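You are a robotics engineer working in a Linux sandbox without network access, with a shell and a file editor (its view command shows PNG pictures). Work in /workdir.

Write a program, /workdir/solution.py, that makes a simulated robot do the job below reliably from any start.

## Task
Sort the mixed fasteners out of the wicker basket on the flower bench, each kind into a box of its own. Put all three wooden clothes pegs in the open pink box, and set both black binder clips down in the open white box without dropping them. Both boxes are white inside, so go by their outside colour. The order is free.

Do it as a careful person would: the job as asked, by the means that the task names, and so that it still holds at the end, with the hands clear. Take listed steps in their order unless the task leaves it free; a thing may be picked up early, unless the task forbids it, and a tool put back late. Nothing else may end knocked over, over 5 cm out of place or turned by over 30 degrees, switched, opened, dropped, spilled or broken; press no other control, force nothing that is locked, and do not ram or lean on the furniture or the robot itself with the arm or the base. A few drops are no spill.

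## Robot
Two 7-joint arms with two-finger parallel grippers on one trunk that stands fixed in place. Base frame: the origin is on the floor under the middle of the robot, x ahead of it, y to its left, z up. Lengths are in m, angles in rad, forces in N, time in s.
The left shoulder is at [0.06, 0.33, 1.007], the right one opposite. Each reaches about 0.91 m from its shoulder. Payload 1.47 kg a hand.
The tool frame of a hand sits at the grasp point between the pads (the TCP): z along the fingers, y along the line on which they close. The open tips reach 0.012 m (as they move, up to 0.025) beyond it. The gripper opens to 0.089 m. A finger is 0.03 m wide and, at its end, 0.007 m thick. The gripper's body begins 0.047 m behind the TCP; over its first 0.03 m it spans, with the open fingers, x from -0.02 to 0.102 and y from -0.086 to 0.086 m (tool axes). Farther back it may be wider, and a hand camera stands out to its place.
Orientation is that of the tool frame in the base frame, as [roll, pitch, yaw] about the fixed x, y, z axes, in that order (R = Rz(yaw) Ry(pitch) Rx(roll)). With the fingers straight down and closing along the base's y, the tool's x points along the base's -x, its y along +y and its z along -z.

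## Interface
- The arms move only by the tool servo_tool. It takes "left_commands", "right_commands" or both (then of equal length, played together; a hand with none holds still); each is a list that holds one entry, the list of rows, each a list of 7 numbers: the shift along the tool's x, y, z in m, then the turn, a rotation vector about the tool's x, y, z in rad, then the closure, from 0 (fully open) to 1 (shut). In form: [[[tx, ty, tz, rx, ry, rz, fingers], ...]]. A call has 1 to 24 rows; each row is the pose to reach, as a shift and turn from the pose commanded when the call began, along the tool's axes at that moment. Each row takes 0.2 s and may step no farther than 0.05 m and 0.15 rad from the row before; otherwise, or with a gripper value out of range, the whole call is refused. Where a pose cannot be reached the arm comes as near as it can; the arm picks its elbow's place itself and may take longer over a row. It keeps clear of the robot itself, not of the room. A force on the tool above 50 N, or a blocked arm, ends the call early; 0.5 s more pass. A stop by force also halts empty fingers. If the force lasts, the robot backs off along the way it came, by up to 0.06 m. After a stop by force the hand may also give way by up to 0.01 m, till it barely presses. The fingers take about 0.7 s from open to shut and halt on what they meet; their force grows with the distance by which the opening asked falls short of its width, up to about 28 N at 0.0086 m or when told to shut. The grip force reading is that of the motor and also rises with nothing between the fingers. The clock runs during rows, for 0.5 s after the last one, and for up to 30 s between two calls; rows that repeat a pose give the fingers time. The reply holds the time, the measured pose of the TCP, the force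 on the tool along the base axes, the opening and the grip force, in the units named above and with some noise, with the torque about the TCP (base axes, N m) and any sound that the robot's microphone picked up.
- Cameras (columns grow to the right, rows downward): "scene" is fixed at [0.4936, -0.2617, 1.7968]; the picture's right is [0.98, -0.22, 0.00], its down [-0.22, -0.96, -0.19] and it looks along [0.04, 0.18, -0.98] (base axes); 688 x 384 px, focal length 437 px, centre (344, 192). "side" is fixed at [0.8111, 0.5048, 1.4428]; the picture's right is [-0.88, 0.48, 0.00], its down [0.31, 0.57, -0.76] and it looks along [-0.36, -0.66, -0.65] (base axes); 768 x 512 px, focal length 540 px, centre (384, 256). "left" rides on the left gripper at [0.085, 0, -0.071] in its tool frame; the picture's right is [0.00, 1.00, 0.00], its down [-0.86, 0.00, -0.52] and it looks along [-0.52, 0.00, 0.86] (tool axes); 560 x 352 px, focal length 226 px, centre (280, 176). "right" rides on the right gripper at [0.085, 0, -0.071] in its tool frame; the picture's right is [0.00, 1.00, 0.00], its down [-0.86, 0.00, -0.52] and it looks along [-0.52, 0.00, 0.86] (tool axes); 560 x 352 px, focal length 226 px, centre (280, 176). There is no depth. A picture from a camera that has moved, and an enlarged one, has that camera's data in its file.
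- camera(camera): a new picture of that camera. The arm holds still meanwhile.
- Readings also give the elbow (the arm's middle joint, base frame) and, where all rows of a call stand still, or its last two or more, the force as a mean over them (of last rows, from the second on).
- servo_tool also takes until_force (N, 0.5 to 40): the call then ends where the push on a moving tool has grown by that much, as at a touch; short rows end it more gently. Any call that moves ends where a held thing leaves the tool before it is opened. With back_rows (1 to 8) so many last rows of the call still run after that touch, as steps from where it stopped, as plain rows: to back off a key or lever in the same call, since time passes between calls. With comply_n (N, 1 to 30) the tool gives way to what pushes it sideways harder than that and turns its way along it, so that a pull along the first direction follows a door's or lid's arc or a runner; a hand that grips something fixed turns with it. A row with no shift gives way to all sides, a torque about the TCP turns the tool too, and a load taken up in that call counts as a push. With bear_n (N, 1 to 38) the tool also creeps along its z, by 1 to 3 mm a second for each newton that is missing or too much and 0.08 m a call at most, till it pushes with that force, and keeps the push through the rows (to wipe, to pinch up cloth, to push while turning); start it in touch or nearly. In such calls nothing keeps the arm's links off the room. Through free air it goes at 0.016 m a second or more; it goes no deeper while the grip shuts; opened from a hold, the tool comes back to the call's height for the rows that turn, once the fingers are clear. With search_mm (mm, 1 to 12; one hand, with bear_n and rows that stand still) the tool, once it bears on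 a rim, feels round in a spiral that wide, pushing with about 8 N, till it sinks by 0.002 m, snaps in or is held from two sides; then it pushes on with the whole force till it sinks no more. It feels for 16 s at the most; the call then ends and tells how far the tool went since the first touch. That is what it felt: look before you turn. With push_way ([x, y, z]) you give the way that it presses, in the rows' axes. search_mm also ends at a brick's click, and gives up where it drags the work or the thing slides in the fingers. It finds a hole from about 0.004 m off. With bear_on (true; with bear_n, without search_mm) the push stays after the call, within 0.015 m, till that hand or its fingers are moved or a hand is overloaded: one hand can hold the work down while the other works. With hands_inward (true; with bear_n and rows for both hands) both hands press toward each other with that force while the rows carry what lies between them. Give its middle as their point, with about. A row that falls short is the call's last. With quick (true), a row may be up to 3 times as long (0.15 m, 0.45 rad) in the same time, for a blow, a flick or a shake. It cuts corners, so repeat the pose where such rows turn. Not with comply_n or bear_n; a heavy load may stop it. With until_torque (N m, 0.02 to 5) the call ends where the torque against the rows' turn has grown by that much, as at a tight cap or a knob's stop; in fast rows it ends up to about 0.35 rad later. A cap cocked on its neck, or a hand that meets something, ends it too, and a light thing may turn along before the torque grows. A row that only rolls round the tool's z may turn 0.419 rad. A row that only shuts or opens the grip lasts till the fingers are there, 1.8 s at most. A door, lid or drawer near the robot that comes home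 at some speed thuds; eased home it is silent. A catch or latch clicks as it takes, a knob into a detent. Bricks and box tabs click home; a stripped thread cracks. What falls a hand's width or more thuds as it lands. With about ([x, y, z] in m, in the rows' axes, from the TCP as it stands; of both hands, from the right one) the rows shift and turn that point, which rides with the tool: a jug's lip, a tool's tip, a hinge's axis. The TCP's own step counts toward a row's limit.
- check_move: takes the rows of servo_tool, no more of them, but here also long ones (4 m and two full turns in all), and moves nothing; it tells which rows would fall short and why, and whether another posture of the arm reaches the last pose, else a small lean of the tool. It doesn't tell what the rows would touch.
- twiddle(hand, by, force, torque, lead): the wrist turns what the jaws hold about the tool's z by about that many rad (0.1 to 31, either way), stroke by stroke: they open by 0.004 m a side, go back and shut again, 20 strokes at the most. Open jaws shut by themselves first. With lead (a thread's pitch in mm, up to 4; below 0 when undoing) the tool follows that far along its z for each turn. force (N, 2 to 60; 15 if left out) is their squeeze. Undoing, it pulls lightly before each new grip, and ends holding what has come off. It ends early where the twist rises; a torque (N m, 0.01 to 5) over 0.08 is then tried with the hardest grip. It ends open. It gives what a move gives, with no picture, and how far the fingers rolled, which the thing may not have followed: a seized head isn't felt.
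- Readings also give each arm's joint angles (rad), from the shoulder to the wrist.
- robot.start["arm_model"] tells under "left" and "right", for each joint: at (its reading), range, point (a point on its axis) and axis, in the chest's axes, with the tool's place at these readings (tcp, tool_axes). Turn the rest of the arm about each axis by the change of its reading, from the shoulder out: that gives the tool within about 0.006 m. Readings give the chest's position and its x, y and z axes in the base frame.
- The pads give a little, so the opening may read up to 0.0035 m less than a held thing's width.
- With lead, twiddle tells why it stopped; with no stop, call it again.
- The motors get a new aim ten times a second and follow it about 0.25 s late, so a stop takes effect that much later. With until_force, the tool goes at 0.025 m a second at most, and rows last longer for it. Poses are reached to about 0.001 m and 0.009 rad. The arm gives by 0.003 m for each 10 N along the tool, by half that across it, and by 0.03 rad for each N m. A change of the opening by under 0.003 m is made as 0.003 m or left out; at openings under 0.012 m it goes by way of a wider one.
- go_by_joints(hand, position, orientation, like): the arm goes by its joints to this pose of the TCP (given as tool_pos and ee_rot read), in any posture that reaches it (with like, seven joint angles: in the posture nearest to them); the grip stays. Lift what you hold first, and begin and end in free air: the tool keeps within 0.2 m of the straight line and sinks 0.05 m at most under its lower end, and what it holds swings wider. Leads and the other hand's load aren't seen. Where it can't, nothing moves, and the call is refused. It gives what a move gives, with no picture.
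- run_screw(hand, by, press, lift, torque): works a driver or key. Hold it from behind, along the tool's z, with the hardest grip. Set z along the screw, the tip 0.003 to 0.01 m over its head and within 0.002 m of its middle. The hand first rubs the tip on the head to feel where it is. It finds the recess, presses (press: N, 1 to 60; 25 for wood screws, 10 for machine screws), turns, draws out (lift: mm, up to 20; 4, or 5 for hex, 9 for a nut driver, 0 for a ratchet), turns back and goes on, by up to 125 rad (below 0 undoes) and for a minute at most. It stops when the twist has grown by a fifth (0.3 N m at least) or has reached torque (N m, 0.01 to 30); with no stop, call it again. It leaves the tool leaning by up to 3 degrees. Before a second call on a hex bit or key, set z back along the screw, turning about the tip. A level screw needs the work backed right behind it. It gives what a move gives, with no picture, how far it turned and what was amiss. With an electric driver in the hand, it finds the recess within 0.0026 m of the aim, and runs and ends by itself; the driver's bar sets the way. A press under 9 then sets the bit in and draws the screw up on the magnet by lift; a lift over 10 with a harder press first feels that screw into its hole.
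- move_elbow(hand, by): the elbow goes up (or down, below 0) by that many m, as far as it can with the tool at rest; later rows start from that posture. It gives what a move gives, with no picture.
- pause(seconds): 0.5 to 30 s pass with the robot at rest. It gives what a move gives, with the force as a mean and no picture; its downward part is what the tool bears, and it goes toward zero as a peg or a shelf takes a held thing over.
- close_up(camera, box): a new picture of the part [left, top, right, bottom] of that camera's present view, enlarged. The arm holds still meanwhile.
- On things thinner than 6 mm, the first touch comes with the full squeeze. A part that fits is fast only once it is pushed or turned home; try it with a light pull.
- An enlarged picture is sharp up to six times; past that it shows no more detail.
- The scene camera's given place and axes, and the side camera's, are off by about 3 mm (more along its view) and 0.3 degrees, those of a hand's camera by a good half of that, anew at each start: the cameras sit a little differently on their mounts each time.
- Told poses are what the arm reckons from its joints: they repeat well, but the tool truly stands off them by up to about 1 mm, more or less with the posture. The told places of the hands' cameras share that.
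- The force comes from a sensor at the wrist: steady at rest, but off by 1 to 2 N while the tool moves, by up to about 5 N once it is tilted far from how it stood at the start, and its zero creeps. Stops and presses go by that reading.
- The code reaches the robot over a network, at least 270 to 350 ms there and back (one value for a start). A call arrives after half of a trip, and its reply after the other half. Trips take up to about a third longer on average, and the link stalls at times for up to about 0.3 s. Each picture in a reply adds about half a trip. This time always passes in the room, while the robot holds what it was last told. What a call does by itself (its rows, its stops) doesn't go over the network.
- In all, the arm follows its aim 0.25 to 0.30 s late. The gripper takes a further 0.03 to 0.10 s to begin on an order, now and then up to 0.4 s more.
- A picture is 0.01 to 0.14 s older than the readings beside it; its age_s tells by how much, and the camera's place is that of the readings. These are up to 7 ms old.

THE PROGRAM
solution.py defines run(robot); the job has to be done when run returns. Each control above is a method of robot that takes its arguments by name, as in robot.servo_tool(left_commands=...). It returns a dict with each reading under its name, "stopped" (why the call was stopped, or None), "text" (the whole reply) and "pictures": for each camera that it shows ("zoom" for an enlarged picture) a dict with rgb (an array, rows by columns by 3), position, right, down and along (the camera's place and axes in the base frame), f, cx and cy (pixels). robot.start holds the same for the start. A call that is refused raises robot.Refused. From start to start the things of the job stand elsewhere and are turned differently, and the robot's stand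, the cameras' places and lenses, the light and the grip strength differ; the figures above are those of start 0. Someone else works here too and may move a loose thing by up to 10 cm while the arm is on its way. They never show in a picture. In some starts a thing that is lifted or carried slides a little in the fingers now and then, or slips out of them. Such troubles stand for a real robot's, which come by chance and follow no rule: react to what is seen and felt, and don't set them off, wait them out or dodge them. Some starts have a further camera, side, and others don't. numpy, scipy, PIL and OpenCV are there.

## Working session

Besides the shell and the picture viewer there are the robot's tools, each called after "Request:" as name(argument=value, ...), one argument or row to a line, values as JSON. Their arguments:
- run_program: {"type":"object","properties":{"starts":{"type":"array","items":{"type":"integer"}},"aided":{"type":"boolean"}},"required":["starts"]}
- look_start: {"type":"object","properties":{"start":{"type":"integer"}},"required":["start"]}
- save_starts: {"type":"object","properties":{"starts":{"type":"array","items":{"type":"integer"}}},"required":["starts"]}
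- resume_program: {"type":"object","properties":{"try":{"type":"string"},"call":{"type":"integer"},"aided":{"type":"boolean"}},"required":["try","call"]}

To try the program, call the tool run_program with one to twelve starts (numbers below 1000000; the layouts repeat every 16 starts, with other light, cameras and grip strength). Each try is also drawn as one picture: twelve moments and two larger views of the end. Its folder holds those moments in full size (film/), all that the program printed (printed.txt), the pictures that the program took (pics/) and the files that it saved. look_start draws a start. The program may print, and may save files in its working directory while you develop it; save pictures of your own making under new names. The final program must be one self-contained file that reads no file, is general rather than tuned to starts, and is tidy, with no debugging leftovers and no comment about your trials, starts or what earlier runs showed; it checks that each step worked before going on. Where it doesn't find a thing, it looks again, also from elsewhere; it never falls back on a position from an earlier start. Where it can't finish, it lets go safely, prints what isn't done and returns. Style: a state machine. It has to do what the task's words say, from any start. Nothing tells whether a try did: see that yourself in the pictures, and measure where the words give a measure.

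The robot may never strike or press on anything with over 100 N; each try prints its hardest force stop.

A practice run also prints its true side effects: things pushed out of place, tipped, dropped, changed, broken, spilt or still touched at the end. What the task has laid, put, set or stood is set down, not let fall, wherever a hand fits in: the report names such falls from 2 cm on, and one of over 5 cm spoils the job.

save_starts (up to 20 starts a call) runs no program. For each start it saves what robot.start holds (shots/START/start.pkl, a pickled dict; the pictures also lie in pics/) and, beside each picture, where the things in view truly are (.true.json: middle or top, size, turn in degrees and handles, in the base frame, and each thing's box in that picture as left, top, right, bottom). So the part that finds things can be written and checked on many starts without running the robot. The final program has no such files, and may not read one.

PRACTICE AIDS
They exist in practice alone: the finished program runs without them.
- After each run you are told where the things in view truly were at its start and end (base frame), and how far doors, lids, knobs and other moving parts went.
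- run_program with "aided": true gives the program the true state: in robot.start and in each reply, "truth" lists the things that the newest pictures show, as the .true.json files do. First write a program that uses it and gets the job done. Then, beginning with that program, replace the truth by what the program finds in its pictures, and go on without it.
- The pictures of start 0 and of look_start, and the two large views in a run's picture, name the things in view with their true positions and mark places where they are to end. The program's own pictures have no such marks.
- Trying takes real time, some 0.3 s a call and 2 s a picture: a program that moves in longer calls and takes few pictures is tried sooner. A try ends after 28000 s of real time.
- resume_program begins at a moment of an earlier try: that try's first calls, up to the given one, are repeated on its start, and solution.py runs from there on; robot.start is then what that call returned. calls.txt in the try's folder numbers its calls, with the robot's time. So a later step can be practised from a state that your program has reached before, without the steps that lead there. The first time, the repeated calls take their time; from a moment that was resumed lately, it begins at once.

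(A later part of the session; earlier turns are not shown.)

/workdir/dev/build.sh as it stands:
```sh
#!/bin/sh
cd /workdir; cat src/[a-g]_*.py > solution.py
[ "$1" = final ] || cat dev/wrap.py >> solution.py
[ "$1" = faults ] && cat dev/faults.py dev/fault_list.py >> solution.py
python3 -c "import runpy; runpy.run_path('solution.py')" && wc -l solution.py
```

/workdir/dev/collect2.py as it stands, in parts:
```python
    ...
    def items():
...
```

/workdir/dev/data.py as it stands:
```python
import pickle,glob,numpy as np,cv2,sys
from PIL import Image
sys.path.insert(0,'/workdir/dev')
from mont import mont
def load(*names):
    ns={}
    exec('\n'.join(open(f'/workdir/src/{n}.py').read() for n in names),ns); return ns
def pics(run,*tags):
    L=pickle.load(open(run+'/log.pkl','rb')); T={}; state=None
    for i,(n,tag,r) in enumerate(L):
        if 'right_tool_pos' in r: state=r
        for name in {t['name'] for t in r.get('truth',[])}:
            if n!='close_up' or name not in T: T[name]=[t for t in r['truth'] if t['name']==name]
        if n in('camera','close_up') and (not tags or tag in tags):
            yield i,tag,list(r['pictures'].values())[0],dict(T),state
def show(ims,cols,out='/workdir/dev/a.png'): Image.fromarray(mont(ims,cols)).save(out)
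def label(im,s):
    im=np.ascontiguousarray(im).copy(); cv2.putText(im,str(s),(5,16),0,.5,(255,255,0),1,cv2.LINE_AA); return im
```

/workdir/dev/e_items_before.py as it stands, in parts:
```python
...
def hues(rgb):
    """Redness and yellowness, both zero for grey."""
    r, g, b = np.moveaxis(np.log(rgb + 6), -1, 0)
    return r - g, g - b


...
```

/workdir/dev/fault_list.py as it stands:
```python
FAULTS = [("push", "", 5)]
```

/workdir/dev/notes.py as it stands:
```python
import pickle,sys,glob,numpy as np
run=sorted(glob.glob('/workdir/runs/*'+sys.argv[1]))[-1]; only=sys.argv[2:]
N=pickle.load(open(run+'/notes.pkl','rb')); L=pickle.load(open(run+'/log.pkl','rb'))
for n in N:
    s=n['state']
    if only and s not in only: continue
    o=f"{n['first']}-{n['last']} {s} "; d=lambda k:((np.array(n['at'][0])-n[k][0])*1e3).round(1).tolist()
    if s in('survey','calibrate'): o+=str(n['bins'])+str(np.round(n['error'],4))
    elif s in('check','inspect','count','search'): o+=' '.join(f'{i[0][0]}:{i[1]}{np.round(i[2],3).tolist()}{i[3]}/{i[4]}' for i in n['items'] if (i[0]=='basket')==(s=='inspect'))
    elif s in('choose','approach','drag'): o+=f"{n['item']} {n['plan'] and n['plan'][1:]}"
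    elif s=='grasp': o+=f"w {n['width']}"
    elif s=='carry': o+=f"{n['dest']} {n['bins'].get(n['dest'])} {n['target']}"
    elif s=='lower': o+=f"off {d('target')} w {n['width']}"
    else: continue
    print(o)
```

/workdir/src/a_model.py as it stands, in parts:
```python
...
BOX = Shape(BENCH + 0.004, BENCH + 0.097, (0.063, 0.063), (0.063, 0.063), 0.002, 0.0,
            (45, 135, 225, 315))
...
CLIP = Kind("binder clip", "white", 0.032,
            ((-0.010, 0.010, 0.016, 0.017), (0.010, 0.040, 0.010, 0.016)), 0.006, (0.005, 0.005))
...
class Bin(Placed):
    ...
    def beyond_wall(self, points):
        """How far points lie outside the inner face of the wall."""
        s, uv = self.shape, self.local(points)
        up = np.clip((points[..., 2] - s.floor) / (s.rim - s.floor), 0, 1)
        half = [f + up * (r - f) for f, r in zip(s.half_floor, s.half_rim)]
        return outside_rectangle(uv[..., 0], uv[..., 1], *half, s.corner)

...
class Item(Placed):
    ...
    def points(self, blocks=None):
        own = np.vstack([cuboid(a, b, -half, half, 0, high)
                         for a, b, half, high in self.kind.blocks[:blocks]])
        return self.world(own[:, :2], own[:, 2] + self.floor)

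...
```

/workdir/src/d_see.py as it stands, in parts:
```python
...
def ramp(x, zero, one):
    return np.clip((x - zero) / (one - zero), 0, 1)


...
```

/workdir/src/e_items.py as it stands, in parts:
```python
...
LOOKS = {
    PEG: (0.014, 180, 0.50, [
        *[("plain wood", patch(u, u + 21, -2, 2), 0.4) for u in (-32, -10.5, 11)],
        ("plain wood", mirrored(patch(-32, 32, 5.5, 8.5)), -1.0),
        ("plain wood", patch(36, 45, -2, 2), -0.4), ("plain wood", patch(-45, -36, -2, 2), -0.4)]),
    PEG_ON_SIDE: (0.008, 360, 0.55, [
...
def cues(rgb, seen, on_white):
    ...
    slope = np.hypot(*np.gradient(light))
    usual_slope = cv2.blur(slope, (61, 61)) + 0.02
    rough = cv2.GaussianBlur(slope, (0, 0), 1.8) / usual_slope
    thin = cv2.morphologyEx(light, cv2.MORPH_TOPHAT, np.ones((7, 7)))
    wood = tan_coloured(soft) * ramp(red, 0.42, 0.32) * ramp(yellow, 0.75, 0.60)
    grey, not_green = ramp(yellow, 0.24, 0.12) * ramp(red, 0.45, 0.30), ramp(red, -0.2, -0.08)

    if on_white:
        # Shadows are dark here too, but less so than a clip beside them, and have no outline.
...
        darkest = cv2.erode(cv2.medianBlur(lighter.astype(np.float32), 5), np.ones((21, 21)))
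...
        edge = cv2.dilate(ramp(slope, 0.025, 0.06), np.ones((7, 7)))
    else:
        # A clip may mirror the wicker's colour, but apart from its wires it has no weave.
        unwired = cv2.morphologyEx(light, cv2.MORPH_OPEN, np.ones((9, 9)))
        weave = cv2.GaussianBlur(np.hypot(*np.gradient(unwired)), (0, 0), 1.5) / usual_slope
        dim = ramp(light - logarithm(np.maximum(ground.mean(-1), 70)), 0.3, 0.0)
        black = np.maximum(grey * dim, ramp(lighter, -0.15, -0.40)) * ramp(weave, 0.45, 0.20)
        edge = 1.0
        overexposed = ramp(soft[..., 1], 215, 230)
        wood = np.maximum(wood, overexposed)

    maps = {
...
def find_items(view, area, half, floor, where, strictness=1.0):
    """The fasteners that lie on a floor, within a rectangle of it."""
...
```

```bash
cd /workdir && cp src/e_items.py dev/e_items_before.py && python3 - <<'E'
p='src/e_items.py'; s=open(p).read()
old=s[s.index("        # Shadows are dark here too"):s.index("    else:\n        # A clip may mirror")]
new='''        # Shadows are dark here too, but less so than a clip beside them, and have no outline.
        # A clip that mirrors the light is hardly darker than the floor, but sharply outlined.
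        darkest = cv2.erode(cv2.medianBlur(lighter.astype(np.float32), 5), np.ones((21, 21)))
        outlined = cv2.morphologyEx(ramp(slope, 0.025, 0.06), cv2.MORPH_CLOSE, np.ones((21, 21)))
        black = (1 - wood) * np.maximum(ramp(lighter / np.minimum(darkest, -0.4), 0.35, 0.55),
                                        0.7 * outlined * ramp(lighter, 0.0, -0.1))
        edge = cv2.dilate(ramp(slope, 0.025, 0.06), np.ones((7, 7)))
'''
open(p,'w').write(s.replace(old,new))
E
cd dev && cat > t_wbox3.py <<'E'
from un import *
from multiprocessing import Pool
cv2.setNumThreads(1)
if len(sys.argv)>1: exec(open(sys.argv[1]).read())
R=pickle.load(open('wbox.pkl','rb')); B=Bin(np.zeros(2),0.0,BOX)
class Flat:
    def __init__(s,rgb,seen): s.a=(rgb.astype(np.float32),seen)
    def sample(s,p): return s.a
for k in list(LOOKS):
    if k is not CLIP: del LOOKS[k]
def one(n):
    name,i,k,st,rgb,seen,its=R[n]
    if name=='025_start233' and k=='white' and i>140: its=its+[(np.array([-.021,.020]),0)]
    F=[j for j in find_items(Flat(rgb,seen),B,np.add(BOX.half_floor,0.012),BOX.floor,k,0.3) if B.beyond_wall(j.points(blocks=1)).max()<0.005]
    near=lambda j,xy:np.linalg.norm(j.xy-xy)<.008
    return [(max([j.score for j in F if near(j,xy)],default=0),name[-6:],i) for xy,_ in its],[(j.score,name[-6:],i,k) for j in F if not any(near(j,xy) for xy,_ in its)]
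if __name__=='__main__':
    with Pool(2) as p: O=p.map(one,range(len(R)))
    T=sorted(sum([o[0] for o in O],[])); F=sorted(sum([o[1] for o in O],[]))[::-1]
    print('true',len(T),'median',round(T[len(T)//2][0],2),[(round(float(t[0]),2),*t[1:]) for t in T[:7]]); print('false',[(round(float(t[0]),2),*t[1:]) for t in F[:5]])
E
python3 t_wbox3.py e_items_before.py; python3 t_wbox3.py
```

```text
true 178 median 0.85 [(0.15, 'art233', 234), (0.18, 'art233', 180), (0.28, 'art233', 171), (0.41, 'art114', 129), (0.47, 'art130', 129), (0.49, 'tart72', 110), (0.51, 'tart59', 129)]
false [(0.72, 'tart61', 229, 'white'), (0.71, 'tart61', 142, 'white'), (0.69, 'tart61', 220, 'white'), (0.25, 'art106', 97, 'pink'), (0.24, 'art106', 53, 'pink')]
true 178 median 0.51 [(0.27, 'art233', 234), (0.28, 'art233', 180), (0.3, 'tart74', 140), (0.3, 'art114', 129), (0.31, 'art112', 141), (0.31, 'art112', 132), (0.31, 'tart97', 77)]
false [(0.44, 'tart61', 142, 'white'), (0.41, 'tart61', 229, 'white'), (0.4, 'tart61', 220, 'white'), (0.22, 'art106', 97, 'pink'), (0.21, 'art124', 126, 'pink')]
```

```bash
cd /workdir/dev && python3 - <<'E'
s=open('e_items_before.py').read()
old=s[s.index("        # Shadows are dark here too"):s.index("    else:\n        # A clip may mirror")]
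for tag,body in {
'a':'''        darkest = cv2.erode(cv2.medianBlur(lighter.astype(np.float32), 5), np.ones((21, 21)))
        black = ramp(lighter / np.minimum(darkest, -0.4), 0.35, 0.55) * (1 - wood)
        outlined = cv2.morphologyEx(ramp(slope, 0.025, 0.06), cv2.MORPH_CLOSE, np.ones((21, 21)))
        bluer = hues(ground)[1] - yellow
        black = np.maximum(black, outlined * ramp(bluer, 0.02, 0.045) * ramp(lighter, 0.05, -0.05))
        edge = cv2.dilate(ramp(slope, 0.025, 0.06), np.ones((7, 7)))
''',
'b':'''        darkest = cv2.erode(cv2.medianBlur(lighter.astype(np.float32), 5), np.ones((21, 21)))
        black = ramp(lighter / np.minimum(darkest, -0.4), 0.35, 0.55) * (1 - wood)
        bluer = cv2.GaussianBlur(hues(ground)[1] - yellow, (0, 0), 2.0)
        black = np.maximum(black, ramp(bluer, 0.025, 0.05) * ramp(lighter, 0.05, -0.05))
        edge = cv2.dilate(ramp(slope, 0.025, 0.06), np.ones((7, 7)))
'''}.items(): open(f'var_{tag}.py','w').write(s.replace(old,body))
E
for t in a b; do python3 t_wbox3.py var_$t.py; done
```

```text
true 178 median 0.82 [(0.41, 'art114', 129), (0.42, 'art233', 234), (0.45, 'art233', 180), (0.46, 'art130', 129), (0.5, 'tart59', 129), (0.51, 'tart72', 110), (0.52, 'tart74', 140)]
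false [(0.71, 'tart61', 229, 'white'), (0.69, 'tart61', 142, 'white'), (0.69, 'tart61', 220, 'white'), (0.23, 'art124', 126, 'pink'), (0.23, 'art114', 126, 'pink')]
true 178 median 0.83 [(0.38, 'art233', 234), (0.41, 'art114', 129), (0.42, 'art233', 180), (0.47, 'art130', 129), (0.51, 'tart59', 129), (0.51, 'tart72', 110), (0.53, 'art229', 138)]
false [(0.72, 'tart61', 229, 'white'), (0.7, 'tart61', 142, 'white'), (0.69, 'tart61', 220, 'white'), (0.24, 'tart72', 138, 'pink'), (0.23, 'tart76', 125, 'pink')]
```

```bash
cd /workdir && python3 - <<'E'
s=open('dev/e_items_before.py').read()
old=s[s.index("        # Shadows are dark here too"):s.index("    else:\n        # A clip may mirror")]
new='''        # Shadows are dark here too, but less so than a clip beside them, and have no outline.
        # A clip that mirrors the light is hardly darker than the floor, but bluer.
        darkest = cv2.erode(cv2.medianBlur(lighter.astype(np.float32), 5), np.ones((21, 21)))
        bluer = cv2.GaussianBlur(hues(ground)[1] - yellow, (0, 0), 2.0)
        black = np.maximum(ramp(lighter / np.minimum(darkest, -0.4), 0.35, 0.55) * (1 - wood),
                           ramp(bluer, 0.025, 0.05) * ramp(lighter, 0.05, -0.05))
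        edge = cv2.dilate(ramp(slope, 0.025, 0.06), np.ones((7, 7)))
'''
open('src/e_items.py','w').write(s.replace(old,new))
E
(cd dev && python3 t_wbox3.py | cut -c1-200; python3 notes.py 015_start61 count 2>/dev/null | sed 's/p:P[^ ]* [^ ]* \?//g' | cut -c1-120)
dev/build.sh final; awk 'length>100' solution.py | wc -l; grep -n -i -E "pickle|open\(|truth|fault|_Recorder|start ?[0-9]|trial|debug" solution.py; tail -4 solution.py; md5sum solution.py
```

```text
true 178 median 0.83 [(0.38, 'art233', 234), (0.41, 'art114', 129), (0.42, 'art233', 180), (0.47, 'art130', 129), (0.51, 'tart59', 129), (0.51, 'tart72', 110), (0.53, 'art229', 138)]
false [(0.72, 'tart61', 229, 'white'), (0.7, 'tart61', 142, 'white'), (0.69, 'tart61', 220, 'white'), (0.24, 'tart72', 138, 'pink'), (0.23, 'tart76', 125, 'pink')]
137-142 count w:C[0.447, -0.208]107/0.74
215-220 count w:C[0.448, -0.208]107/0.76
224-229 count w:C[0.447, -0.208]107/0.78
1388 solution.py
0
247:    return min((o.distance(points).min() for o in obstacles), default=1.0)
361:def way_into_the_open(item, bins, others, may_end_at):
374:    return max(shifts, key=room, default=None)
837:    return min(shares, default=0.0) > 0.15
1187:                found.setdefault("basket", basket)
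1193:                        found.setdefault(colour, box)
1275:        by = way_into_the_open(item, bins, self.others(item), lambda xy: (


def run(robot):
    Job(robot).run()
da753b4a442abdcbfc47278b0f4dda5c  solution.py
```

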